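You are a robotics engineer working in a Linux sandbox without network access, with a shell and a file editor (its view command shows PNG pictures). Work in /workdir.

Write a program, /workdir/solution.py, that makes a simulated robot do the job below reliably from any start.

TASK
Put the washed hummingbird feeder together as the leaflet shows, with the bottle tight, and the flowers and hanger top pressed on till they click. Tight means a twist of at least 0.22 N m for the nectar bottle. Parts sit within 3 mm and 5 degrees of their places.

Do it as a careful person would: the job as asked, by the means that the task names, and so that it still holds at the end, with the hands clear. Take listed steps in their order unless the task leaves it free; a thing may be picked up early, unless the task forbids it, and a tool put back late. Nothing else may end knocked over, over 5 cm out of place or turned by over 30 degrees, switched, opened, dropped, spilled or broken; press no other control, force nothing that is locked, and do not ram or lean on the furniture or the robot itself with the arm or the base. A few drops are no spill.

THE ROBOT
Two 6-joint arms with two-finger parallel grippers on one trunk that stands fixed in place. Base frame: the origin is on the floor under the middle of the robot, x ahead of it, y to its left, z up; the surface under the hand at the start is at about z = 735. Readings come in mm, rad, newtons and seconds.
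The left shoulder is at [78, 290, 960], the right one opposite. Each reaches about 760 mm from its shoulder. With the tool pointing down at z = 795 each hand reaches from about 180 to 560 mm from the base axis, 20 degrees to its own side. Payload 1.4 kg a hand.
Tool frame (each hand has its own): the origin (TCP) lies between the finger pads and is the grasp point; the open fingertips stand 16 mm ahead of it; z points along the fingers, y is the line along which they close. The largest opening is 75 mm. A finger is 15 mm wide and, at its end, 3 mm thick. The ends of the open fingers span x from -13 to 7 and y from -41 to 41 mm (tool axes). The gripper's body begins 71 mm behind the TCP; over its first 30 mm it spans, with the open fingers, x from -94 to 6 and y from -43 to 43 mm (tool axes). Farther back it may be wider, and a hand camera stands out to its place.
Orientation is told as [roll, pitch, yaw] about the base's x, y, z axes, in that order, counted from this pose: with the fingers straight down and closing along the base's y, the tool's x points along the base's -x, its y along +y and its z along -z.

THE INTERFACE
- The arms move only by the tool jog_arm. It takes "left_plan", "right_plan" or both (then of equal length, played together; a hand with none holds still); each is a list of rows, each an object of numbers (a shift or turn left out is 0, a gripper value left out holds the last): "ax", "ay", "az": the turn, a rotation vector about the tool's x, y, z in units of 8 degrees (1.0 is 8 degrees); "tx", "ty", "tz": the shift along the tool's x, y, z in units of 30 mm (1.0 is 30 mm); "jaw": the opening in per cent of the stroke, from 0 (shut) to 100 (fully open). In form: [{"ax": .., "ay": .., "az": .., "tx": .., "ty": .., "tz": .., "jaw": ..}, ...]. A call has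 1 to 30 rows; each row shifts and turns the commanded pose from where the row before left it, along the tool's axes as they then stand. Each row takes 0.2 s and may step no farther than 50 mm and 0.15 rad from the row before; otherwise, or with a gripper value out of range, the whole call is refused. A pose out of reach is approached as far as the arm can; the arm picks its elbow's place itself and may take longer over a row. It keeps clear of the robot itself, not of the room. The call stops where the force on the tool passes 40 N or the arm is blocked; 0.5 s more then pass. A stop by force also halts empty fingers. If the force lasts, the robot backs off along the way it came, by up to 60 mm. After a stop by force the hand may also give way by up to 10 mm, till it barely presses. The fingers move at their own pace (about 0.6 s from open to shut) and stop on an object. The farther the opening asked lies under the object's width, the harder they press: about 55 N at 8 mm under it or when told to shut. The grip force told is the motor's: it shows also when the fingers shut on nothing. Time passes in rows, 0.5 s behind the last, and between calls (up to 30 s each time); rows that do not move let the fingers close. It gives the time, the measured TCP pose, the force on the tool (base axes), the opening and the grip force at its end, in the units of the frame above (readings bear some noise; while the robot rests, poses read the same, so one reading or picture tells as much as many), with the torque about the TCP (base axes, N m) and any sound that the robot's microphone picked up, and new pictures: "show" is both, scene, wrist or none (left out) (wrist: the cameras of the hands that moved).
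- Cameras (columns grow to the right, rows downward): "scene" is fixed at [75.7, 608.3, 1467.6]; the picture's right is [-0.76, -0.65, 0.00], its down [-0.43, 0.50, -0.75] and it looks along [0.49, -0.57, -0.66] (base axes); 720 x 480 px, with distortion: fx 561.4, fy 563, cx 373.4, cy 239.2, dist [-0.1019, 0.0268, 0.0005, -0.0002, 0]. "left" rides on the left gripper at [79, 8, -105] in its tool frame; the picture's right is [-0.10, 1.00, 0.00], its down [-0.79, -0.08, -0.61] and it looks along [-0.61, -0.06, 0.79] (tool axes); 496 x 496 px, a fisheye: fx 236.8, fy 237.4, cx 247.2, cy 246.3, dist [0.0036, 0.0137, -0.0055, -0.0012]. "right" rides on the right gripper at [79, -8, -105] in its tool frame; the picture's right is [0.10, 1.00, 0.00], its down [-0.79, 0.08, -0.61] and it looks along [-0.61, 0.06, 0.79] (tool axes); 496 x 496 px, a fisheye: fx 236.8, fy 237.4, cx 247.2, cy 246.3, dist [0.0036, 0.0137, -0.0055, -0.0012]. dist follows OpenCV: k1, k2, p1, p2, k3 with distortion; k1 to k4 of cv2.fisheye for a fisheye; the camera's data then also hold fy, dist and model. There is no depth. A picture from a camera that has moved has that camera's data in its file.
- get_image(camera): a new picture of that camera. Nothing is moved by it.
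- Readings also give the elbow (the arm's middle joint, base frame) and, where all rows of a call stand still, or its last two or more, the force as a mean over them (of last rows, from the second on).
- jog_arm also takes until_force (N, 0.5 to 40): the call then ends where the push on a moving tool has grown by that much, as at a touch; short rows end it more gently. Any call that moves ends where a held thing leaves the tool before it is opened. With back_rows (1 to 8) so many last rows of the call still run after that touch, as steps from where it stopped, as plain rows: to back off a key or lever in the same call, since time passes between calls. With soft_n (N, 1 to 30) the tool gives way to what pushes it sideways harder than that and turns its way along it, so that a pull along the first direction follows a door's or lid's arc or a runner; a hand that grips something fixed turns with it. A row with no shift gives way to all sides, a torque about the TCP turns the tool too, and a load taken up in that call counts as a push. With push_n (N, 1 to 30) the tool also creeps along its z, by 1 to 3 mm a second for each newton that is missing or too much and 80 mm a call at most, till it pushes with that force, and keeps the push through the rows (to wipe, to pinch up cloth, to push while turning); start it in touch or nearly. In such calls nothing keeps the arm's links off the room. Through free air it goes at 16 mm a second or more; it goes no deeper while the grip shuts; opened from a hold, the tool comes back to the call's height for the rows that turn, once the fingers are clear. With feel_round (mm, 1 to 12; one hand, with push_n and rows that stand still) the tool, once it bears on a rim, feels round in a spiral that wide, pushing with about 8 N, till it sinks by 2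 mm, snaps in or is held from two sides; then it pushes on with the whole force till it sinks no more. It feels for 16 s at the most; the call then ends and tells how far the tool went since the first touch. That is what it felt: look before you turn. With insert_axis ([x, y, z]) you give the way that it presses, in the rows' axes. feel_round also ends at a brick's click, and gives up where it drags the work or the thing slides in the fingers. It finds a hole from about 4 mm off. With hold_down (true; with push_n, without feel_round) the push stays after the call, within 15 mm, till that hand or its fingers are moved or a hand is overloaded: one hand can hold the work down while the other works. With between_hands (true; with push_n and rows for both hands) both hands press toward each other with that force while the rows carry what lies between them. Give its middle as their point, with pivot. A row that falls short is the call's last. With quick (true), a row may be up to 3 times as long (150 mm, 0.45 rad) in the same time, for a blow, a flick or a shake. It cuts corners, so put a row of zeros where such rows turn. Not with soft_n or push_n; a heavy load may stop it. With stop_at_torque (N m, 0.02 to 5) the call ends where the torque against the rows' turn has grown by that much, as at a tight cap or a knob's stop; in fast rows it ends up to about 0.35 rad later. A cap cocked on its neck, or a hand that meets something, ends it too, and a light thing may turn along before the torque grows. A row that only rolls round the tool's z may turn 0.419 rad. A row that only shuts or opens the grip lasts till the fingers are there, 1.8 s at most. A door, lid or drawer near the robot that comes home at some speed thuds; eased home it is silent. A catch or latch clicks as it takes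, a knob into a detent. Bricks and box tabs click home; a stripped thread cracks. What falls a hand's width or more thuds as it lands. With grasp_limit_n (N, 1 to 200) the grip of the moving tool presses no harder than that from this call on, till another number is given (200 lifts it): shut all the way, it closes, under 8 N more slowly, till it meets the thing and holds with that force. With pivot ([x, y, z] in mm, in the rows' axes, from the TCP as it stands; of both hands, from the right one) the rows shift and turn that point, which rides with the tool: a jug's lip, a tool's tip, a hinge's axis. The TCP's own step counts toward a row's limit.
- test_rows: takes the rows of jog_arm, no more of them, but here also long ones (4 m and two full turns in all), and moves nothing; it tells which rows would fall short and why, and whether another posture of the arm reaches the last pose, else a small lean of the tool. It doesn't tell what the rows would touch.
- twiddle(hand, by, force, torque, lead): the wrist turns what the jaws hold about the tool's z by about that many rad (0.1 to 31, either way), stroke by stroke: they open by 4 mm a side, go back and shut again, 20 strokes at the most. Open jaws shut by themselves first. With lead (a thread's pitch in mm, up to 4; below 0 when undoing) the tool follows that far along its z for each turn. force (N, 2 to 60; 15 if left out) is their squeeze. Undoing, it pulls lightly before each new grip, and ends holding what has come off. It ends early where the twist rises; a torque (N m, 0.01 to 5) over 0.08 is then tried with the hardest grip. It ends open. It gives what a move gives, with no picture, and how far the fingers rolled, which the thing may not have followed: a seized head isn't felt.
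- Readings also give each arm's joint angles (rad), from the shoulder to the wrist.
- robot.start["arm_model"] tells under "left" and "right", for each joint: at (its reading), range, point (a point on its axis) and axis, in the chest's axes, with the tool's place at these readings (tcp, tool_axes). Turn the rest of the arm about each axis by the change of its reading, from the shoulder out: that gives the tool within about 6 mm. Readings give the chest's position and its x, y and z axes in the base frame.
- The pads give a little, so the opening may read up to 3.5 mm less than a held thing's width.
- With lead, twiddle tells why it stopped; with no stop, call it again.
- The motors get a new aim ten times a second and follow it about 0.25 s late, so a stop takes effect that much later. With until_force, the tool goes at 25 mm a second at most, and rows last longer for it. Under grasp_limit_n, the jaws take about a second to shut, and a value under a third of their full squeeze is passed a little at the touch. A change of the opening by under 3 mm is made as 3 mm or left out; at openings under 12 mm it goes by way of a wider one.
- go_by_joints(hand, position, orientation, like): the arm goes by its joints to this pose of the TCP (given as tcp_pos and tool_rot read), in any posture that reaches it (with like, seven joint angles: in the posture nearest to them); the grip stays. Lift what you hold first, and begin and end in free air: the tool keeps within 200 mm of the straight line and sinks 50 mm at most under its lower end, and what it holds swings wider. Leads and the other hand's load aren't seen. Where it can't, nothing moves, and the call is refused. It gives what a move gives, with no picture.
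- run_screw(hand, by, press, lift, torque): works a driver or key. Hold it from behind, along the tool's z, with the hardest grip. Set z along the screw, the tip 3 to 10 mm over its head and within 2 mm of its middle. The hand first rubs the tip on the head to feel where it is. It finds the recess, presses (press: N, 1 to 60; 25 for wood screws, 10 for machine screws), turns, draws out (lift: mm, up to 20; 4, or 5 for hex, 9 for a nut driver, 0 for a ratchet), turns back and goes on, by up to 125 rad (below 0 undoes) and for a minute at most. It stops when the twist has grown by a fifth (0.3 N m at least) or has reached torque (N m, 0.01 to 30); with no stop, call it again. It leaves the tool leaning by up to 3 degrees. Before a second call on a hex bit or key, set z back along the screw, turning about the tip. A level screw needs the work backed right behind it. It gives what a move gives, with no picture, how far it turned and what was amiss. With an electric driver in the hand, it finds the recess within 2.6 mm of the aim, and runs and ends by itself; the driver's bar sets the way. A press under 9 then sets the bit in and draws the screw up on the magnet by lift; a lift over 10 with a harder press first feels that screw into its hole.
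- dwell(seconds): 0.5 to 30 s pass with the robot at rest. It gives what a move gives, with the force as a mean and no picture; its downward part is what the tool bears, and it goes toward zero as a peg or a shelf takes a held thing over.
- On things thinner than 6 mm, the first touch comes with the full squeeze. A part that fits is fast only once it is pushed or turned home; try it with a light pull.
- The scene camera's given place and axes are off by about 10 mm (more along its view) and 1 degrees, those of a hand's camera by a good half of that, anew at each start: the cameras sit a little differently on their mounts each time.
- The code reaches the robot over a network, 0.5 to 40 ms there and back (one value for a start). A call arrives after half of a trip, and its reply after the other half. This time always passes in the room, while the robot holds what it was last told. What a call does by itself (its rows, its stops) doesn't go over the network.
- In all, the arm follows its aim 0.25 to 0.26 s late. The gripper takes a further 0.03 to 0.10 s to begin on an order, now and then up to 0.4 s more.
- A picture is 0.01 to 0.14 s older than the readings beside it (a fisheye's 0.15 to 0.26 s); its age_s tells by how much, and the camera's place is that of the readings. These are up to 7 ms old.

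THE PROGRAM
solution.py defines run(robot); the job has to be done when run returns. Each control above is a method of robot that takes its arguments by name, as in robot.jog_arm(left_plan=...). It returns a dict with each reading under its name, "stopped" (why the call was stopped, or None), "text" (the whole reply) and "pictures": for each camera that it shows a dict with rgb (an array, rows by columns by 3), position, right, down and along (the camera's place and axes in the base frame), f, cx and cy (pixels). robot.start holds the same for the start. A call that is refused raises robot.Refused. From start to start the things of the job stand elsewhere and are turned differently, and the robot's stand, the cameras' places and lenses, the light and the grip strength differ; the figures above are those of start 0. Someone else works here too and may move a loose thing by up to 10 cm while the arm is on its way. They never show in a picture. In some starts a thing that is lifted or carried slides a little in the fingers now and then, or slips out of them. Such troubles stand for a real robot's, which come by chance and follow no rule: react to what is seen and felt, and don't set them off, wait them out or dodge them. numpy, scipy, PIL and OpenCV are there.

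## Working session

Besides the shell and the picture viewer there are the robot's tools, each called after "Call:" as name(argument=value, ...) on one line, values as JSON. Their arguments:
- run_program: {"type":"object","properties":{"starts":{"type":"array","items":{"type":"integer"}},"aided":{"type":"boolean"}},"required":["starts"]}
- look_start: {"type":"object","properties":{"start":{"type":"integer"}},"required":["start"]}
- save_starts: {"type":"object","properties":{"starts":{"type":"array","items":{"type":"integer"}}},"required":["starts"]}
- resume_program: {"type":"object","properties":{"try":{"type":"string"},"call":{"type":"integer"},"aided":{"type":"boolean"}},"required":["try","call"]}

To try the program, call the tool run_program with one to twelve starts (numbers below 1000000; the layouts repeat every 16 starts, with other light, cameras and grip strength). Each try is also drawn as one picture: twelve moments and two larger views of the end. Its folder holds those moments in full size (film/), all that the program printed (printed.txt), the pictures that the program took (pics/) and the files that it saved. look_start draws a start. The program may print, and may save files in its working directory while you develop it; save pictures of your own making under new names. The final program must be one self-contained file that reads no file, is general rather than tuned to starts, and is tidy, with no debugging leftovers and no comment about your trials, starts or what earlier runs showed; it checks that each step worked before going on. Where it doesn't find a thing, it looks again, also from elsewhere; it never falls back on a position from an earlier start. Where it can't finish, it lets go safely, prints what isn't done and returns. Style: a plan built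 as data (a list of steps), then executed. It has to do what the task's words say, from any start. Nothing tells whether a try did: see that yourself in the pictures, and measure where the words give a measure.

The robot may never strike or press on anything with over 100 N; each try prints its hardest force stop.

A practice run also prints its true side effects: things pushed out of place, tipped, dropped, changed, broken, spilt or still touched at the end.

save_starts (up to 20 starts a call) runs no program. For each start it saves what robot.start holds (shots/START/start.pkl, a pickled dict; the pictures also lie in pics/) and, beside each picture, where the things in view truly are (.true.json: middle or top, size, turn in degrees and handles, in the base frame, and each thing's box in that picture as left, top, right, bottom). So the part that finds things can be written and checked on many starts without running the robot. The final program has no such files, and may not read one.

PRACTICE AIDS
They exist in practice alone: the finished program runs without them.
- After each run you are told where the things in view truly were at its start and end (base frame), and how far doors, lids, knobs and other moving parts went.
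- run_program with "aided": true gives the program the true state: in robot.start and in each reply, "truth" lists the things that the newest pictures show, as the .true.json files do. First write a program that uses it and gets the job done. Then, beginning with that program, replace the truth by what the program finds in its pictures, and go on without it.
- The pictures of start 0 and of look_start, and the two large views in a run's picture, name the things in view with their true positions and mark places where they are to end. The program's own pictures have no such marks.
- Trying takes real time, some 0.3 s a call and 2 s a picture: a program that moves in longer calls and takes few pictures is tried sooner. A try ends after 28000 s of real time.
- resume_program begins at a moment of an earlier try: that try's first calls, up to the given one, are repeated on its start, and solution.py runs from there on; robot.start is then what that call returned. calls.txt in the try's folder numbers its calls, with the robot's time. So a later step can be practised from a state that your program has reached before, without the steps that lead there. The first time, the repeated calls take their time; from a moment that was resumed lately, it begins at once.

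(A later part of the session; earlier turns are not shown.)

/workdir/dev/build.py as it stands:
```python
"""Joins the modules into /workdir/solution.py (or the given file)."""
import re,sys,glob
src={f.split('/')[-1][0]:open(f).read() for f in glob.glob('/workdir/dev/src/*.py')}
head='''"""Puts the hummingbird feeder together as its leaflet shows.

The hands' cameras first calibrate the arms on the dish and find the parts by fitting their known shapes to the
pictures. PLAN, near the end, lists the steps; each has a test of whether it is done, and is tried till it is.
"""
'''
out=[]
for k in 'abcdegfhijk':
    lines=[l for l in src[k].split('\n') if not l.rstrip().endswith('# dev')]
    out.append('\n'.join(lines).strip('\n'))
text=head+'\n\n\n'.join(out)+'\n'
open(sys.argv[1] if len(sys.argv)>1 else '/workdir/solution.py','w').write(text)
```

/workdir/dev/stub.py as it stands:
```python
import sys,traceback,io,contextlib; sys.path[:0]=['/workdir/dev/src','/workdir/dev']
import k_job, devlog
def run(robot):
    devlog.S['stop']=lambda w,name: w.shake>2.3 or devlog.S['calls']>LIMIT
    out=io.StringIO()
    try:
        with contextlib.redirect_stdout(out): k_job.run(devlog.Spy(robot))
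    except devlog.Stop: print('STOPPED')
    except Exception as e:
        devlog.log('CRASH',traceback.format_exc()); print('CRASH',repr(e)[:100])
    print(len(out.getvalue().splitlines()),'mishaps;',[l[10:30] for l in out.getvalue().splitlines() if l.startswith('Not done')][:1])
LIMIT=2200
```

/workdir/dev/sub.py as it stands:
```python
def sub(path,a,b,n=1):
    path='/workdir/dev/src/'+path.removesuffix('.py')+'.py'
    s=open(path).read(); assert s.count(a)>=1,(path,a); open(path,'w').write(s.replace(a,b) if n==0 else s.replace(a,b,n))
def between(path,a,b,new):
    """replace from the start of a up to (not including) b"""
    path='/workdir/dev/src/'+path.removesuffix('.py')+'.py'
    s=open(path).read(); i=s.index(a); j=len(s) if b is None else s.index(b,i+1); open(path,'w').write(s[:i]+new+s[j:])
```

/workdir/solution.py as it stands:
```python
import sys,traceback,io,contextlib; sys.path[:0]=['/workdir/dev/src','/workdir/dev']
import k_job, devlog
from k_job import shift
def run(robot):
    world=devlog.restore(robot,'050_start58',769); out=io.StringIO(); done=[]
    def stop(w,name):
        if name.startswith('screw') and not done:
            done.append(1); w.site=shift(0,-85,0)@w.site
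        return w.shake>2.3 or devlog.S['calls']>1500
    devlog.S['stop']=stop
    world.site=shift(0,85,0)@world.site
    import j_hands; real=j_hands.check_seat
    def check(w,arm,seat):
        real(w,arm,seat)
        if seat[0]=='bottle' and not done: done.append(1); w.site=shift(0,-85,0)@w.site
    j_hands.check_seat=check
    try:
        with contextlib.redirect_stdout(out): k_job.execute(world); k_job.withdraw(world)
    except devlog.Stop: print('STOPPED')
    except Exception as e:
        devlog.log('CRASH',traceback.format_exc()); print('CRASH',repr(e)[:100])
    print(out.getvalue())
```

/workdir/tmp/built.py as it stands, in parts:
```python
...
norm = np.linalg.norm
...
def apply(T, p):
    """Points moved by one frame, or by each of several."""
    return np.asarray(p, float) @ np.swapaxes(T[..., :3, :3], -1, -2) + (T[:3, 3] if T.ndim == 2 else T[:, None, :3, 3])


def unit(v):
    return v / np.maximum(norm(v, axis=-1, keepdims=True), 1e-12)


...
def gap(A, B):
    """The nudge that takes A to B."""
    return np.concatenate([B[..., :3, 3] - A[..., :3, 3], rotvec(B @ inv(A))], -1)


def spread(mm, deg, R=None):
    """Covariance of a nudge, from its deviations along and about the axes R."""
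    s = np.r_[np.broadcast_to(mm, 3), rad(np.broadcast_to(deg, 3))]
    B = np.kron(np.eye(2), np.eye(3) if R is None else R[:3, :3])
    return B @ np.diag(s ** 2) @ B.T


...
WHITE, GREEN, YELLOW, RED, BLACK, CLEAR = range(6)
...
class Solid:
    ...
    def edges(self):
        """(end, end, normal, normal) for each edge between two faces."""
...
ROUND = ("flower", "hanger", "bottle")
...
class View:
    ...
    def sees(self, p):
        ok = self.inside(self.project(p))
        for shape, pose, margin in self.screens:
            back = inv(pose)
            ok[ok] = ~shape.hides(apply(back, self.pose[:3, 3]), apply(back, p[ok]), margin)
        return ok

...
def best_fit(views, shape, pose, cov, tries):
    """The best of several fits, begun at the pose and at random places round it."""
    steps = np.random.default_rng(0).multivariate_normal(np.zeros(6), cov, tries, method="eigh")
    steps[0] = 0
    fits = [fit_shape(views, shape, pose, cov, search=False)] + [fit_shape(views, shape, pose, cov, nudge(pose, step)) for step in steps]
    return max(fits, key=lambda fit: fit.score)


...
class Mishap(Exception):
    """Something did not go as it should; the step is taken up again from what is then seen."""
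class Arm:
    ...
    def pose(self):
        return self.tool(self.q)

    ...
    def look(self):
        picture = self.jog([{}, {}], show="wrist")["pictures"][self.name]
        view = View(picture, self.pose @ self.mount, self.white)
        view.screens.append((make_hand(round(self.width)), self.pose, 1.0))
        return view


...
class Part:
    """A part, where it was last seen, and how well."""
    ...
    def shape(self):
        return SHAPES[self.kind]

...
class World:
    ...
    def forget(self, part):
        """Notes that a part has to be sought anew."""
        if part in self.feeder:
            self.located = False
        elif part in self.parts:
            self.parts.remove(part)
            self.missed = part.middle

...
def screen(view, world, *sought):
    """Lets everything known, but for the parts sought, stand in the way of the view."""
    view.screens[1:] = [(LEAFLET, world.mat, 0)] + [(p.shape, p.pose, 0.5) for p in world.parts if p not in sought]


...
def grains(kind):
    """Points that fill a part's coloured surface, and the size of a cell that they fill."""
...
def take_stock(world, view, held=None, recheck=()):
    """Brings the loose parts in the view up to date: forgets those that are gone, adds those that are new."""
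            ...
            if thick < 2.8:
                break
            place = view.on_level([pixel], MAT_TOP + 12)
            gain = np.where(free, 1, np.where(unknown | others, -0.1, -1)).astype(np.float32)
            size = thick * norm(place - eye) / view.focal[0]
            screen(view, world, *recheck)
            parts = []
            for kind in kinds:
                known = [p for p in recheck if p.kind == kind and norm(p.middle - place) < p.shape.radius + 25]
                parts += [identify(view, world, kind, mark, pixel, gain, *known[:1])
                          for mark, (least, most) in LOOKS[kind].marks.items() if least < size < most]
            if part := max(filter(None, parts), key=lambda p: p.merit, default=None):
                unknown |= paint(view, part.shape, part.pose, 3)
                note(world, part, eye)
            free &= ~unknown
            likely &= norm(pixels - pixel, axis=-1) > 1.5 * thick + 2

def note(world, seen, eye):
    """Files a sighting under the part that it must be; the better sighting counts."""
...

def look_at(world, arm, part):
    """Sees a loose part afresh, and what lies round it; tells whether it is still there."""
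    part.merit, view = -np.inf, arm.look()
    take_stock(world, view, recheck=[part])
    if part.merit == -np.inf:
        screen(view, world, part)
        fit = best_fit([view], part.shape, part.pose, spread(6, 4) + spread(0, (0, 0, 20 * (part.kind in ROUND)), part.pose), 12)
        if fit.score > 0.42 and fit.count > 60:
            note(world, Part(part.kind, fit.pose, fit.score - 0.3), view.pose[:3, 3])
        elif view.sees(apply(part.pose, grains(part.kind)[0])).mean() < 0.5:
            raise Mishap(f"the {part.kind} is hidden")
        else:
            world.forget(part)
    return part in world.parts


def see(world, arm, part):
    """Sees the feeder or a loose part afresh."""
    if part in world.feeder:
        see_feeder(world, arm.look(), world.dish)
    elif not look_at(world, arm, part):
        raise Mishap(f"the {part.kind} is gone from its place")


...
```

```bash
cd /workdir && grep -E "STEP|leg |MISHAP|width|found|bottle" runs/054_start58/log.txt | grep -v follow | cut -c1-200 | head -50
```

```text
[769] ==== STEP keep the feeder on the mat t 0 cpu 1 wall 0
[769] leg dish [471.5  35.2 774. ] 0.64 left 4.55 0 [471.7 117.9 808.5] 0.64 0.00
[772]   found [ 1.8 -2.3  0.3 -0.8 -0.4 -0.8]
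[781]   width 21.30 21.80
[782]   width 20.70 21.80
[791] ==== STEP click the six flowers onto the cover t 1558.30 cpu 17 wall 50
[791] leg flower [ 342.6 -264.1  750.3] 68.78 left 1.29 0 [509.8  92.  803.2] 53.78 14.27
[794]   found [-0.1 -0.1  1.7  6.   0.9  5.4]
[802]   width 27.90 28.30
[803]   width 27.30 28.30
[822] ==== STEP set the bottle on the post t 1612.50 cpu 25 wall 105
[822] leg bottle [594.6 308.4 775.2] 89.49 left 1.68 0 [472.3 117.6 894.8] 54.49 34.46
[825]     guess bottle [846.1 307.6 755. ] [(108, 32, 16, 1243), (107, 30, 11, 1213), (81, 22, -5, 1785), (81, 23, -4, 1657), (0, 0, 0, 40), (0, 0, 0, 40)] 0.87 204
[825]     guess bottle [758.7 793.6 755. ] [(87, 84, 27, 96), (89, 28, 4, 337), (88, 72, 24, 95), (81, 58, 27, 106), (88, 59, 17, 47), (78, 33, 11, 141)] 0.23 45
[825]     guess bottle [758.7 793.6 755. ] [(90, 32, 11, 235), (90, 51, 10, 120), (90, 53, 11, 97), (91, 35, 25, 7), (91, 57, 16, -11), (91, 55, 13, -11)] 0.79 164
[825]   seen bottle [639.2 729.9 773.5] 86.53 -0.49 was -inf
[825]     guess bottle [940.4 211.9 755. ] [(80, 0, 0, 65), (80, 0, 0, 65), (0, 0, 0, -25), (0, 0, 0, -25), (35, 0, 0, -51), (35, 0, 0, -51)] 0.21 0
[825]     guess bottle [940.4 211.9 755. ] [(0, 0, 0, -6), (0, 0, 0, -6), (84, 0, 0, -37), (84, 0, 0, -37), (62, 0, 0, -59), (62, 0, 0, -59)] -0.10 0
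[825]     guess bottle [954.3 -78.9 755. ] [(64, 0, 0, 203), (64, 0, 0, 203), (67, 0, 0, 157), (67, 0, 0, 157), (50, 0, 0, 161), (50, 0, 0, 161)] 0.60 0
[825]     guess bottle [954.3 -78.9 755. ] [(80, 29, 5, 287), (80, 26, 2, 262), (94, 0, 0, 214), (94, 0, 0, 214), (108, 0, 0, 209), (108, 0, 0, 209)] 0.22 107
[825]   found [ 49.5 440.1   0.2  -0.3   3.2 -29.1]
[825] MISHAP the bottle lies otherwise than it seemed to
[825] ==== STEP set the bottle on the post t 1623.00 cpu 30 wall 117
[825] drag bottle [639.2 729.9 773.5] left 8.60 [-60. -45.   0.] 62.50 [ 0.3 -0.7 -0.6] [0.68, 1.32, 0.77, -0.05, -0.13, -0.85] []
[828]   by edges bottle 0.14 255 [  5.7  10.1   5.1 -17.7   4.9   0.6]
[828] MISHAP the bottle is gone from its place
[828] ==== STEP set the bottle on the post t 1634.60 cpu 31 wall 126
[831]     guess bottle [683.7 298.4 755. ] [(91, 63, 74, 546), (90, 62, 72, 555), (91, 63, 74, 523), (91, 62, 73, 526), (48, 33, 24, 768), (44, 26, 4, 908)] 0.55 194
[831]   seen bottle [600.7 308.4 770.2] 90.85 -0.13 was -inf
[831]     guess bottle [770.4 269.2 755. ] [(83, 30, 9, 150), (84, 25, 1, 146), (95, 27, 5, -18), (95, 26, 3, -36), (80, 32, 21, -219), (80, 33, 24, -241)] 0.28 176
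[831]     guess bottle [770.4 269.2 755. ] [(70, 35, 26, 178), (71, 39, 36, 81), (88, 22, -3, 151), (63, 31, 8, 119), (88, 21, -4, 151), (63, 43, 18, -139)] 0.34 257
[831]   seen bottle [691.7 321.  799.9] 70.09 -0.43 was -0.13
[831] leg bottle [595.3 314.  775.6] 90.85 left 2.11 0 [471.9 117.1 894.8] 50.85 39.46
[834]     guess bottle [807.5 324.9 755. ] [(89, 59, 88, 1718), (89, 59, 87, 1722), (86, 33, 22, 1144), (89, 24, -3, 860), (99, 24, -1, 943), (96, 17, -10, 827)] 0.82 256
[834]   seen bottle [601.9 308.3 772.4] 89.37 0.10 was -inf
[834]     guess bottle [829.5 248.7 755. ] [(0, 0, 0, 5), (0, 0, 0, 5), (19, 0, 0, 8), (19, 0, 0, 8), (79, 18, -10, 585), (79, 20, -10, 484)] 0.02 0
[834]     guess bottle [829.5 248.7 755. ] [(97, 16, -17, 317), (97, 16, -19, 234), (0, 0, 0, -28), (0, 0, 0, -28), (85, 26, 2, -118), (82, 32, 15, -395)] 0.43 214
[834]     guess bottle [750.  764.9 755. ] [(70, 32, 22, 173), (70, 32, 22, 167), (0, 38, 31, -12), (0, 38, 30, -11), (91, 29, 6, 5), (92, 35, 15, -49)] 0.75 280
[834]     guess bottle [750.  764.9 755. ] [(95, 41, 43, 248), (88, 54, 29, 94), (88, 53, 28, 97), (94, 25, 1, 229), (105, 39, 14, 90), (107, 38, 13, 98)] 0.78 256
[834]   seen bottle [678.7 674.1 779.4] 94.57 -0.42 was 0.10
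[834]     guess bottle [847.  272.6 755. ] [(0, 0, 0, -143), (0, 0, 0, -143), (68, 10, -37, -171), (68, 0, 0, -1007), (68, 0, 0, -1007), (66, 13, -29, -1007)] -0.86 0
[834]   found [-7.2 -6.5  0.2 -0.2  1.5 -0.6]
[848]   width 53.90 55
[849]   width 53.20 55
[867]   seated ('bottle', 0) [-0.4 -0.6  8.8 -0.2 -0.   0. ]
[867] ==== STEP keep the feeder on the mat t 1710.20 cpu 49 wall 201
[867] leg bottle [474.7 120.2 867.1] 0.57 left 0.53 0 [465.9  36.9 893. ] 14.72 15.16
[870]   found [-0.4  1.2 -2.5 -0.4 -0.1  0. ]
[879]   width 55.40 55
[880]   width 54.60 55
```

```bash
cd /workdir && cat > tmp/ed1.py <<'EOF'
import sys,re; sys.path.insert(0,'/workdir/dev')
from sub import sub, between
between('i_look','def look_at','def see(','''def look_at(world, arm, part):
    """Sees a loose part afresh, and what lies round it; tells whether it is still there.

    If its colour does not show it in its old place, its edges may."""
    was, part.merit, view = part.pose, -np.inf, arm.look()
    take_stock(world, view, recheck=[part])
    if part.merit == -np.inf or norm(part.middle - apply(was, part.shape.middle)) > 0.9 * part.shape.radius:
        screen(view, world, part)
        fit = best_fit([view], part.shape, was, spread(6, 4) + spread(0, (0, 0, 20 * (part.kind in ROUND)), was), 12)
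        log("  by edges", part.kind, fit.score, fit.count, gap(was, fit.pose), part.merit)  # dev
        if fit.score > max(0.42, part.merit) and fit.count > 60:
            part.pose, part.merit = fit.pose, -np.inf
            note(world, Part(part.kind, fit.pose, fit.score - 0.3), view.pose[:3, 3])
        elif part.merit == -np.inf:
            if view.sees(apply(was, grains(part.kind)[0])).mean() < 0.5:
                raise Mishap(f"the {part.kind} is hidden")
            world.forget(part)
    return part in world.parts


''')
sub('g_find','''known = [p for p in recheck if p.kind == kind and norm(p.middle - place) < p.shape.radius + 25]''',
 '''known = [p for p in recheck if p.kind == kind and norm(np.cross(p.middle - eye, unit(place - eye))) < p.shape.radius + 15]''')
EOF
python3 tmp/ed1.py && python3 dev/build.py tmp/built.py && python3 tmp/unused.py tmp/built.py; cp dev/stub.py solution.py; rm -rf tmp/src_055; cp -r dev/src tmp/src_055
export OMP_NUM_THREADS=1 OPENBLAS_NUM_THREADS=1; timeout 500 python3 tmp/dry.py 4 2>&1 | tail -5 | cut -c1-300
```

```text
unused const _
undefined set()
twice []
longest 140 0
4 0 24 legs 55 s: p20R0.4 f0R0.2 d0L1.4* p0R0.7* p0L1.9* d0L0.8* p0L0.8* p0L8.7* d0L0.8* p0L0.8* p0L1.7* c0L3.1* f0R0.2* f0R0.3* f0R0.5* f0R1.1* f0R1.1* dragb dragf dragf f0R4.9 f0L1.1* b90L7.6* h0R1.7*
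```

```bash
cd /workdir; ls; cat solution.py; wc -l dev/src/*.py; ls runs | tail -5; df -h /workdir | tail -1
```

```text
dev
pics
runs
shots
solution.py
start0
tmp
import sys,traceback,io,contextlib; sys.path[:0]=['/workdir/dev/src','/workdir/dev']
import k_job, devlog
def run(robot):
    devlog.S['stop']=lambda w,name: w.shake>2.3 or devlog.S['calls']>LIMIT
    out=io.StringIO()
    try:
        with contextlib.redirect_stdout(out): k_job.run(devlog.Spy(robot))
    except devlog.Stop: print('STOPPED')
    except Exception as e:
        devlog.log('CRASH',traceback.format_exc()); print('CRASH',repr(e)[:100])
    print(len(out.getvalue().splitlines()),'mishaps;',[l[10:30] for l in out.getvalue().splitlines() if l.startswith('Not done')][:1])
LIMIT=2200
   215 dev/src/a_geom.py
    72 dev/src/b_parts.py
   194 dev/src/c_vision.py
   253 dev/src/d_arm.py
   136 dev/src/e_world.py
   326 dev/src/f_plan.py
   247 dev/src/g_find.py
   115 dev/src/h_start.py
   151 dev/src/i_look.py
   372 dev/src/j_hands.py
   203 dev/src/k_job.py
  2284 total
053_start76
053_start77
053_start78
053_start79
054_start58
/dev/vda        252G   13G   69G  16% /
```

```bash
cd /workdir; cat dev/lg.sh; cat dev/build.py
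```

```text
#!/bin/bash
# lg.sh RUN FROM TO [pattern to drop]
awk -F'[][]' -v a=$2 -v b=$3 '$2>=a && $2<=b' /workdir/runs/$1/log.txt | grep -v "${4:-guess\|  fine}" | sed 's/  */ /g; s/\[ /[/g' | cut -c1-${5:-150}
"""Joins the modules into /workdir/solution.py (or the given file)."""
import re,sys,glob
src={f.split('/')[-1][0]:open(f).read() for f in glob.glob('/workdir/dev/src/*.py')}
head='''"""Puts the hummingbird feeder together as its leaflet shows.

The hands' cameras first calibrate the arms on the dish and find the parts by fitting their known shapes to the
pictures. PLAN, near the end, lists the steps; each has a test of whether it is done, and is tried till it is.
"""
'''
out=[]
for k in 'abcdegfhijk':
    lines=[l for l in src[k].split('\n') if not l.rstrip().endswith('# dev')]
    out.append('\n'.join(lines).strip('\n'))
text=head+'\n\n\n'.join(out)+'\n'
open(sys.argv[1] if len(sys.argv)>1 else '/workdir/solution.py','w').write(text)
```

Call:
run_program(starts=[69,78,67,68,73,80,81,82], aided=true)

```text
start 69: the program ran to its end; ended at 2076 s after 1172 calls; force stops 0; side effects: none; picture: runs/055_start69/film.png
truly, at the start (base frame, mm): nectar dish middle [600.0, 40.0, 773.0], turned -90.0 degrees; feeder cover middle [640.0, 285.0, 758.0], turned -90.0 degrees; perch middle [518.0, 355.0, 754.0], turned 180.0 degrees; perch middle [368.0, 299.0, 742.0], turned 10.0 degrees; perch middle [518.0, 205.0, 754.0], turned -180.0 degrees; perch middle [454.0, 379.0, 754.0], turned -59.0 degrees; perch middle [433.0, 259.0, 754.0], turned -174.0 degrees; perch middle [374.0, 3.0, 742.0], turned 46.0 degrees; feeding flower middle [538.0, -100.0, 755.0], turned -100.0 degrees; feeding flower middle [484.0, -209.0, 755.0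], turned -56.0 degrees; feeding flower middle [548.0, -254.0, 755.0], turned 139.0 degrees; feeding flower middle [409.0, -170.0, 755.0], turned -56.0 degrees; feeding flower middle [373.0, -239.0, 743.0], turned -148.0 degrees; feeding flower middle [612.0, -348.0, 743.0], turned -150.0 degrees; nectar bottle middle [701.0, -148.0, 774.0], turned -139.0 degrees; hanger top middle [678.0, -337.0, 764.0], turned -65.0 degrees
truly, at the end (base frame, mm): nectar dish middle [483.0, 4.0, 773.0], turned 8.0 degrees; feeder cover middle [483.0, 5.0, 777.0], turned -172.0 degrees; perch middle [517.0, 90.0, 758.0], turned 69.0 degrees; perch middle [426.0, 77.0, 758.0], turned 129.0 degrees; perch middle [449.0, -82.0, 758.0], turned -112.0 degrees; perch middle [392.0, -9.0, 758.0], turned -172.0 degrees; perch middle [541.0, -68.0, 758.0], turned -52.0 degrees; perch middle [574.0, 17.0, 758.0], turned 8.0 degrees; feeding flower middle [512.0, -32.0, 784.0], turned -138.0 degrees; feeding flower middle [466.0, -39.0, 784.0], turned -160.0 degrees; feeding flower middle [501.0, 48.0, 784.0], turned 177.0 degrees; feeding flower middle [437.0, -2.0, 784.0], turned -109.0 degrees; feeding flower middle [454.0, 42.0, 784.0], turned -21.0 degrees; feeding flower middle [530.0, 11.0, 784.0], turned -131.0 degrees; nectar bottle middle [483.0, 4.0, 855.0], turned 126.0 degrees; hanger top middle [483.0, 4.0, 932.0], turned 84.0 degrees
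2 mishaps; []

start 78: the program ran to its end; ended at 2020 s after 1042 calls; force stops 0; side effects: none; picture: runs/055_start78/film.png
truly, at the start (base frame, mm): nectar dish middle [600.0, 90.0, 773.0], turned -90.0 degrees; feeder cover middle [676.0, 413.0, 758.0], turned -179.0 degrees; perch middle [502.0, 433.0, 754.0], turned -3.0 degrees; perch middle [518.0, 330.0, 754.0], turned -180.0 degrees; perch middle [581.0, 230.0, 754.0], turned -166.0 degrees; perch middle [446.0, 405.0, 754.0], turned -180.0 degrees; perch middle [446.0, 330.0, 754.0], turned -180.0 degrees; perch middle [358.0, 275.0, 742.0], turned -134.0 degrees; feeding flower middle [471.0, -46.0, 755.0], turned -16.0 degrees; feeding flower middle [394.0, -115.0, 746.0], turned 69.0 degrees; feeding flower middle [715.0, -189.0, 755.0], turned 79.0 degrees; feeding flower middle [388.0, -266.0, 743.0], turned 179.0 degrees; feeding flower middle [551.0, -163.0, 755.0], turned -176.0 degrees; feeding flower middle [530.0, -259.0, 755.0], turned -134.0 degrees; nectar bottle middle [590.0, -96.0, 774.0], turned 35.0 degrees; hanger top middle [635.0, -229.0, 769.0], turned -35.0 degrees
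truly, at the end (base frame, mm): nectar dish middle [466.0, -9.0, 773.0], turned -26.0 degrees; feeder cover middle [465.0, -10.0, 777.0], turned -26.0 degrees; perch middle [382.0, 30.0, 758.0], turned 155.0 degrees; perch middle [473.0, -101.0, 758.0], turned -85.0 degrees; perch middle [542.0, 43.0, 758.0], turned 36.0 degrees; perch middle [549.0, -49.0, 758.0], turned -26.0 degrees; perch middle [389.0, -61.0, 758.0], turned -146.0 degrees; perch middle [458.0, 82.0, 758.0], turned 95.0 degrees; feeding flower middle [507.0, -30.0, 784.0], turned 12.0 degrees; feeding flower middle [426.0, -36.0, 784.0], turned -63.0 degrees; feeding flower middle [504.0, 17.0, 784.0], turned 171.0 degrees; feeding flower middle [469.0, -56.0, 784.0], turned 114.0 degrees; feeding flower middle [461.0, 37.0, 784.0], turned 153.0 degrees; feeding flower middle [423.0, 11.0, 784.0], turned -129.0 degrees; nectar bottle middle [466.0, -9.0, 855.0], turned 82.0 degrees; hanger top middle [466.0, -9.0, 932.0], turned -10.0 degrees
2 mishaps; []

start 67: the program ran to its end; ended at 1128 s after 589 calls; force stops 0; side effects: none; picture: runs/055_start67/film.png
truly, at the start (base frame, mm): nectar dish middle [600.0, -60.0, 773.0], turned -90.0 degrees; feeder cover middle [640.0, 185.0, 758.0], turned -90.0 degrees; perch middle [514.0, 255.0, 754.0], turned -141.0 degrees; perch middle [573.0, 328.0, 742.0], turned 71.0 degrees; perch middle [529.0, 63.0, 754.0], turned 179.0 degrees; perch middle [432.0, 242.0, 754.0], turned -107.0 degrees; perch middle [451.0, 139.0, 754.0], turned -107.0 degrees; perch middle [444.0, 69.0, 754.0], turned -120.0 degrees; feeding flower middle [505.0, -210.0, 755.0], turned -53.0 degrees; feeding flower middle [500.0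, -326.0, 755.0], turned 136.0 degrees; feeding flower middle [388.0, -330.0, 743.0], turned -174.0 degrees; feeding flower middle [551.0, -327.0, 755.0], turned -9.0 degrees; feeding flower middle [505.0, -471.0, 743.0], turned 78.0 degrees; feeding flower middle [575.0, -417.0, 755.0], turned -85.0 degrees; nectar bottle middle [585.0, -198.0, 774.0], turned -97.0 degrees; hanger top middle [672.0, -443.0, 763.0], turned 167.0 degrees
truly, at the end (base frame, mm): nectar dish middle [600.0, -60.0, 773.0], turned -90.0 degrees; feeder cover middle [640.0, 185.0, 758.0], turned -90.0 degrees; perch middle [514.0, 255.0, 754.0], turned -141.0 degrees; perch middle [573.0, 328.0, 742.0], turned 71.0 degrees; perch middle [353.0, 123.0, 742.0], turned 150.0 degrees; perch middle [432.0, 242.0, 754.0], turned -107.0 degrees; perch middle [451.0, 139.0, 754.0], turned -107.0 degrees; perch middle [334.0, 230.0, 742.0], turned 165.0 degrees; feeding flower middle [505.0, -210.0, 755.0], turned -53.0 degrees; feeding flower middle [500.0, -326.0, 755.0], turned 136.0 degrees; feeding flower middle [388.0, -330.0, 743.0], turned -174.0 degrees; feeding flower middle [551.0, -327.0, 755.0], turned -10.0 degrees; feeding flower middle [505.0, -471.0, 743.0], turned 78.0 degrees; feeding flower middle [575.0, -417.0, 755.0], turned -85.0 degrees; nectar bottle middle [321.0, -123.0, 762.0], turned 120.0 degrees; hanger top middle [672.0, -443.0, 763.0], turned 167.0 degrees
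7 mishaps; ['set the dish ready']

start 68: the program ran to its end; ended at 2477 s after 1457 calls; force stops 0; side effects: none; picture: runs/055_start68/film.png
truly, at the start (base frame, mm): nectar dish middle [634.0, 47.0, 773.0], turned 4.0 degrees; feeder cover middle [640.0, 413.0, 758.0], turned -167.0 degrees; perch middle [519.0, 411.0, 754.0], turned 76.0 degrees; perch middle [452.0, 331.0, 754.0], turned 80.0 degrees; perch middle [546.0, 219.0, 754.0], turned 157.0 degrees; perch middle [459.0, 420.0, 754.0], turned 162.0 degrees; perch middle [386.0, 327.0, 742.0], turned 118.0 degrees; perch middle [397.0, -34.0, 749.0], turned 87.0 degrees; feeding flower middle [481.0, -33.0, 755.0], turned 2.0 degrees; feeding flower middle [365.0, -245.0, 743.0], turned -152.0 degrees; feeding flower middle [573.0, -298.0, 743.0], turned -95.0 degrees; feeding flower middle [752.0, -182.0, 743.0], turned 145.0 degrees; feeding flower middle [423.0, -295.0, 743.0], turned 68.0 degrees; feeding flower middle [520.0, -291.0, 743.0], turned 153.0 degrees; nectar bottle middle [700.0, -109.0, 774.0], turned -83.0 degrees; hanger top middle [606.0, -127.0, 769.0], turned -35.0 degrees
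truly, at the end (base frame, mm): nectar dish middle [460.0, -2.0, 773.0], turned 19.0 degrees; feeder cover middle [460.0, -2.0, 777.0], turned 139.0 degrees; perch middle [530.0, -63.0, 758.0], turned -42.0 degrees; perch middle [479.0, 88.0, 758.0], turned 79.0 degrees; perch middle [443.0, -93.0, 758.0], turned -101.0 degrees; perch middle [391.0, 58.0, 758.0], turned 138.0 degrees; perch middle [548.0, 27.0, 758.0], turned 19.0 degrees; perch middle [373.0, -32.0, 758.0], turned -161.0 degrees; feeding flower middle [416.0, -17.0, 784.0], turned -7.0 degrees; feeding flower middle [425.0, 29.0, 784.0], turned -54.0 degrees; feeding flower middle [470.0, 44.0, 784.0], turned -104.0 degrees; feeding flower middle [505.0, 13.0, 784.0], turned -112.0 degrees; feeding flower middle [496.0, -33.0, 784.0], turned -27.0 degrees; feeding flower middle [451.0, -48.0, 784.0], turned 171.0 degrees; nectar bottle middle [460.0, -2.0, 855.0], turned 67.0 degrees; hanger top middle [460.0, -2.0, 932.0], turned 3.0 degrees
6 mishaps; []

start 73: the program ran to its end; ended at 2138 s after 1216 calls; force stops 0; side effects: none; picture: runs/055_start73/film.png
truly, at the start (base frame, mm): nectar dish middle [600.0, -10.0, 773.0], turned -90.0 degrees; feeder cover middle [640.0, 235.0, 758.0], turned -90.0 degrees; perch middle [518.0, 305.0, 754.0], turned 180.0 degrees; perch middle [349.0, 221.0, 742.0], turned -91.0 degrees; perch middle [491.0, 176.0, 754.0], turned 83.0 degrees; perch middle [446.0, 305.0, 754.0], turned 180.0 degrees; perch middle [537.0, 396.0, 742.0], turned 52.0 degrees; perch middle [387.0, -127.0, 747.0], turned 90.0 degrees; feeding flower middle [522.0, -137.0, 755.0], turned 24.0 degrees; feeding flower middle [578.0, -415.0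, 743.0], turned -112.0 degrees; feeding flower middle [419.0, -405.0, 743.0], turned 132.0 degrees; feeding flower middle [489.0, -413.0, 743.0], turned -126.0 degrees; feeding flower middle [407.0, -294.0, 755.0], turned 70.0 degrees; feeding flower middle [713.0, -233.0, 755.0], turned 162.0 degrees; nectar bottle middle [619.0, -212.0, 774.0], turned -46.0 degrees; hanger top middle [697.0, -334.0, 769.0], turned 112.0 degrees
truly, at the end (base frame, mm): nectar dish middle [468.0, -4.0, 773.0], turned -55.0 degrees; feeder cover middle [468.0, -4.0, 777.0], turned -175.0 degrees; perch middle [522.0, -79.0, 758.0], turned -54.0 degrees; perch middle [506.0, 79.0, 758.0], turned 66.0 degrees; perch middle [430.0, -88.0, 758.0], turned -114.0 degrees; perch middle [560.0, 5.0, 758.0], turned 6.0 degrees; perch middle [415.0, 70.0, 758.0], turned 127.0 degrees; perch middle [377.0, -13.0, 758.0], turned -174.0 degrees; feeding flower middle [449.0, -47.0, 784.0], turned 158.0 degrees; feeding flower middle [515.0, 0.0, 784.0], turned -9.0 degrees; feeding flower middle [441.0, 34.0, 784.0], turned -102.0 degrees; feeding flower middle [488.0, 38.0, 784.0], turned -84.0 degrees; feeding flower middle [421.0, -9.0, 784.0], turned 62.0 degrees; feeding flower middle [495.0, -43.0, 784.0], turned 159.0 degrees; nectar bottle middle [468.0, -4.0, 855.0], turned 111.0 degrees; hanger top middle [468.0, -4.0, 932.0], turned 103.0 degrees
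4 mishaps; []

start 80: the program ran to its end; ended at 1885 s after 1125 calls; force stops 0; side effects: none; picture: runs/055_start80/film.png
truly, at the start (base frame, mm): nectar dish middle [613.0, -9.0, 773.0], turned 98.0 degrees; feeder cover middle [640.0, 235.0, 758.0], turned -90.0 degrees; perch middle [518.0, 305.0, 754.0], turned 180.0 degrees; perch middle [366.0, 256.0, 742.0], turned -111.0 degrees; perch middle [577.0, 127.0, 754.0], turned -78.0 degrees; perch middle [431.0, 265.0, 754.0], turned -18.0 degrees; perch middle [498.0, 375.0, 747.0], turned -30.0 degrees; perch middle [353.0, -66.0, 742.0], turned 100.0 degrees; feeding flower middle [515.0, -201.0, 755.0], turned -163.0 degrees; feeding flower middle [477.0, -289.0, 755.0], turned 21.0 degrees; feeding flower middle [498.0, -393.0, 743.0], turned 173.0 degrees; feeding flower middle [601.0, -395.0, 743.0], turned 34.0 degrees; feeding flower middle [391.0, -262.0, 743.0], turned -143.0 degrees; feeding flower middle [517.0, -337.0, 755.0], turned -179.0 degrees; nectar bottle middle [655.0, -200.0, 814.0], turned -90.0 degrees; hanger top middle [602.0, -273.0, 769.0], turned -9.0 degrees
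truly, at the end (base frame, mm): nectar dish middle [489.0, 1.0, 773.0], turned -166.0 degrees; feeder cover middle [489.0, 1.0, 777.0], turned -106.0 degrees; perch middle [578.0, 23.0, 758.0], turned 12.0 degrees; perch middle [514.0, 90.0, 758.0], turned 74.0 degrees; perch middle [425.0, 67.0, 758.0], turned 134.0 degrees; perch middle [553.0, -65.0, 758.0], turned -46.0 degrees; perch middle [400.0, -21.0, 758.0], turned -166.0 degrees; perch middle [463.0, -87.0, 758.0], turned -106.0 degrees; feeding flower middle [476.0, -44.0, 784.0], turned 122.0 degrees; feeding flower middle [456.0, 35.0, 784.0], turned -52.0 degrees; feeding flower middle [502.0, 46.0, 784.0], turned -70.0 degrees; feeding flower middle [534.0, 12.0, 784.0], turned 100.0 degrees; feeding flower middle [443.0, -10.0, 784.0], turned -100.0 degrees; feeding flower middle [521.0, -33.0, 784.0], turned -170.0 degrees; nectar bottle middle [489.0, 1.0, 855.0], turned -79.0 degrees; hanger top middle [489.0, 1.0, 932.0], turned -26.0 degrees
2 mishaps; []

start 81: the program ran to its end; ended at 1993 s after 1139 calls; force stops 0; side effects: none; picture: runs/055_start81/film.png
truly, at the start (base frame, mm): nectar dish middle [618.0, 23.0, 773.0], turned -177.0 degrees; feeder cover middle [648.0, 397.0, 758.0], turned -160.0 degrees; perch middle [518.0, 355.0, 754.0], turned 180.0 degrees; perch middle [353.0, 289.0, 742.0], turned 50.0 degrees; perch middle [599.0, 184.0, 754.0], turned -84.0 degrees; perch middle [445.0, 342.0, 754.0], turned 98.0 degrees; perch middle [486.0, 254.0, 754.0], turned -132.0 degrees; perch middle [373.0, 84.0, 742.0], turned -49.0 degrees; feeding flower middle [558.0, -153.0, 755.0], turned -58.0 degrees; feeding flower middle [447.0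, -282.0, 755.0], turned 13.0 degrees; feeding flower middle [576.0, -208.0, 755.0], turned 80.0 degrees; feeding flower middle [511.0, -377.0, 743.0], turned 40.0 degrees; feeding flower middle [506.0, -193.0, 755.0], turned 175.0 degrees; feeding flower middle [369.0, -189.0, 743.0], turned -149.0 degrees; nectar bottle middle [655.0, -150.0, 814.0], turned -90.0 degrees; hanger top middle [613.0, -275.0, 769.0], turned -72.0 degrees
truly, at the end (base frame, mm): nectar dish middle [475.0, -22.0, 773.0], turned -107.0 degrees; feeder cover middle [475.0, -22.0, 777.0], turned 134.0 degrees; perch middle [385.0, -44.0, 758.0], turned -167.0 degrees; perch middle [411.0, 44.0, 758.0], turned 134.0 degrees; perch middle [500.0, 66.0, 758.0], turned 74.0 degrees; perch middle [564.0, -1.0, 758.0], turned 13.0 degrees; perch middle [448.0, -111.0, 758.0], turned -107.0 degrees; perch middle [538.0, -89.0, 758.0], turned -46.0 degrees; feeding flower middle [429.0, -34.0, 784.0], turned -156.0 degrees; feeding flower middle [488.0, 23.0, 784.0], turned 53.0 degrees; feeding flower middle [507.0, -56.0, 784.0], turned 102.0 degrees; feeding flower middle [520.0, -11.0, 784.0], turned 0.0 degrees; feeding flower middle [442.0, 12.0, 784.0], turned -91.0 degrees; feeding flower middle [461.0, -68.0, 784.0], turned 145.0 degrees; nectar bottle middle [475.0, -22.0, 855.0], turned -97.0 degrees; hanger top middle [475.0, -22.0, 932.0], turned -64.0 degrees
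1 mishaps; []

start 82: the program ran to its end; ended at 2209 s after 1256 calls; force stops 0; side effects: none; picture: runs/055_start82/film.png
truly, at the start (base frame, mm): nectar dish middle [637.0, 108.0, 773.0], turned 89.0 degrees; feeder cover middle [640.0, 285.0, 758.0], turned -90.0 degrees; perch middle [509.0, 328.0, 754.0], turned 166.0 degrees; perch middle [592.0, 416.0, 747.0], turned 11.0 degrees; perch middle [481.0, 162.0, 754.0], turned 80.0 degrees; perch middle [431.0, 381.0, 754.0], turned 89.0 degrees; perch middle [389.0, 315.0, 747.0], turned -90.0 degrees; perch middle [377.0, 227.0, 742.0], turned -160.0 degrees; feeding flower middle [500.0, -82.0, 755.0], turned -121.0 degrees; feeding flower middle [394.0, -201.0, 744.0], turned -140.0 degrees; feeding flower middle [536.0, -302.0, 755.0], turned 20.0 degrees; feeding flower middle [433.0, -352.0, 743.0], turned -143.0 degrees; feeding flower middle [548.0, -221.0, 755.0], turned -18.0 degrees; feeding flower middle [418.0, -303.0, 755.0], turned -1.0 degrees; nectar bottle middle [631.0, -115.0, 774.0], turned 108.0 degrees; hanger top middle [634.0, -330.0, 766.0], turned -168.0 degrees
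truly, at the end (base frame, mm): nectar dish middle [468.0, -16.0, 773.0], turned -168.0 degrees; feeder cover middle [468.0, -16.0, 777.0], turned -168.0 degrees; perch middle [558.0, 3.0, 758.0], turned 12.0 degrees; perch middle [406.0, 52.0, 758.0], turned 132.0 degrees; perch middle [530.0, -85.0, 758.0], turned -48.0 degrees; perch middle [378.0, -35.0, 758.0], turned -168.0 degrees; perch middle [497.0, 71.0, 758.0], turned 72.0 degrees; perch middle [440.0, -104.0, 758.0], turned -107.0 degrees; feeding flower middle [437.0, 19.0, 784.0], turned -148.0 degrees; feeding flower middle [422.0, -26.0, 784.0], turned -139.0 degrees; feeding flower middle [500.0, -51.0, 784.0], turned 10.0 degrees; feeding flower middle [514.0, -6.0, 784.0], turned -118.0 degrees; feeding flower middle [454.0, -61.0, 784.0], turned 28.0 degrees; feeding flower middle [483.0, 29.0, 784.0], turned 24.0 degrees; nectar bottle middle [468.0, -16.0, 855.0], turned 160.0 degrees; hanger top middle [468.0, -16.0, 932.0], turned -82.0 degrees
2 mishaps; []
```

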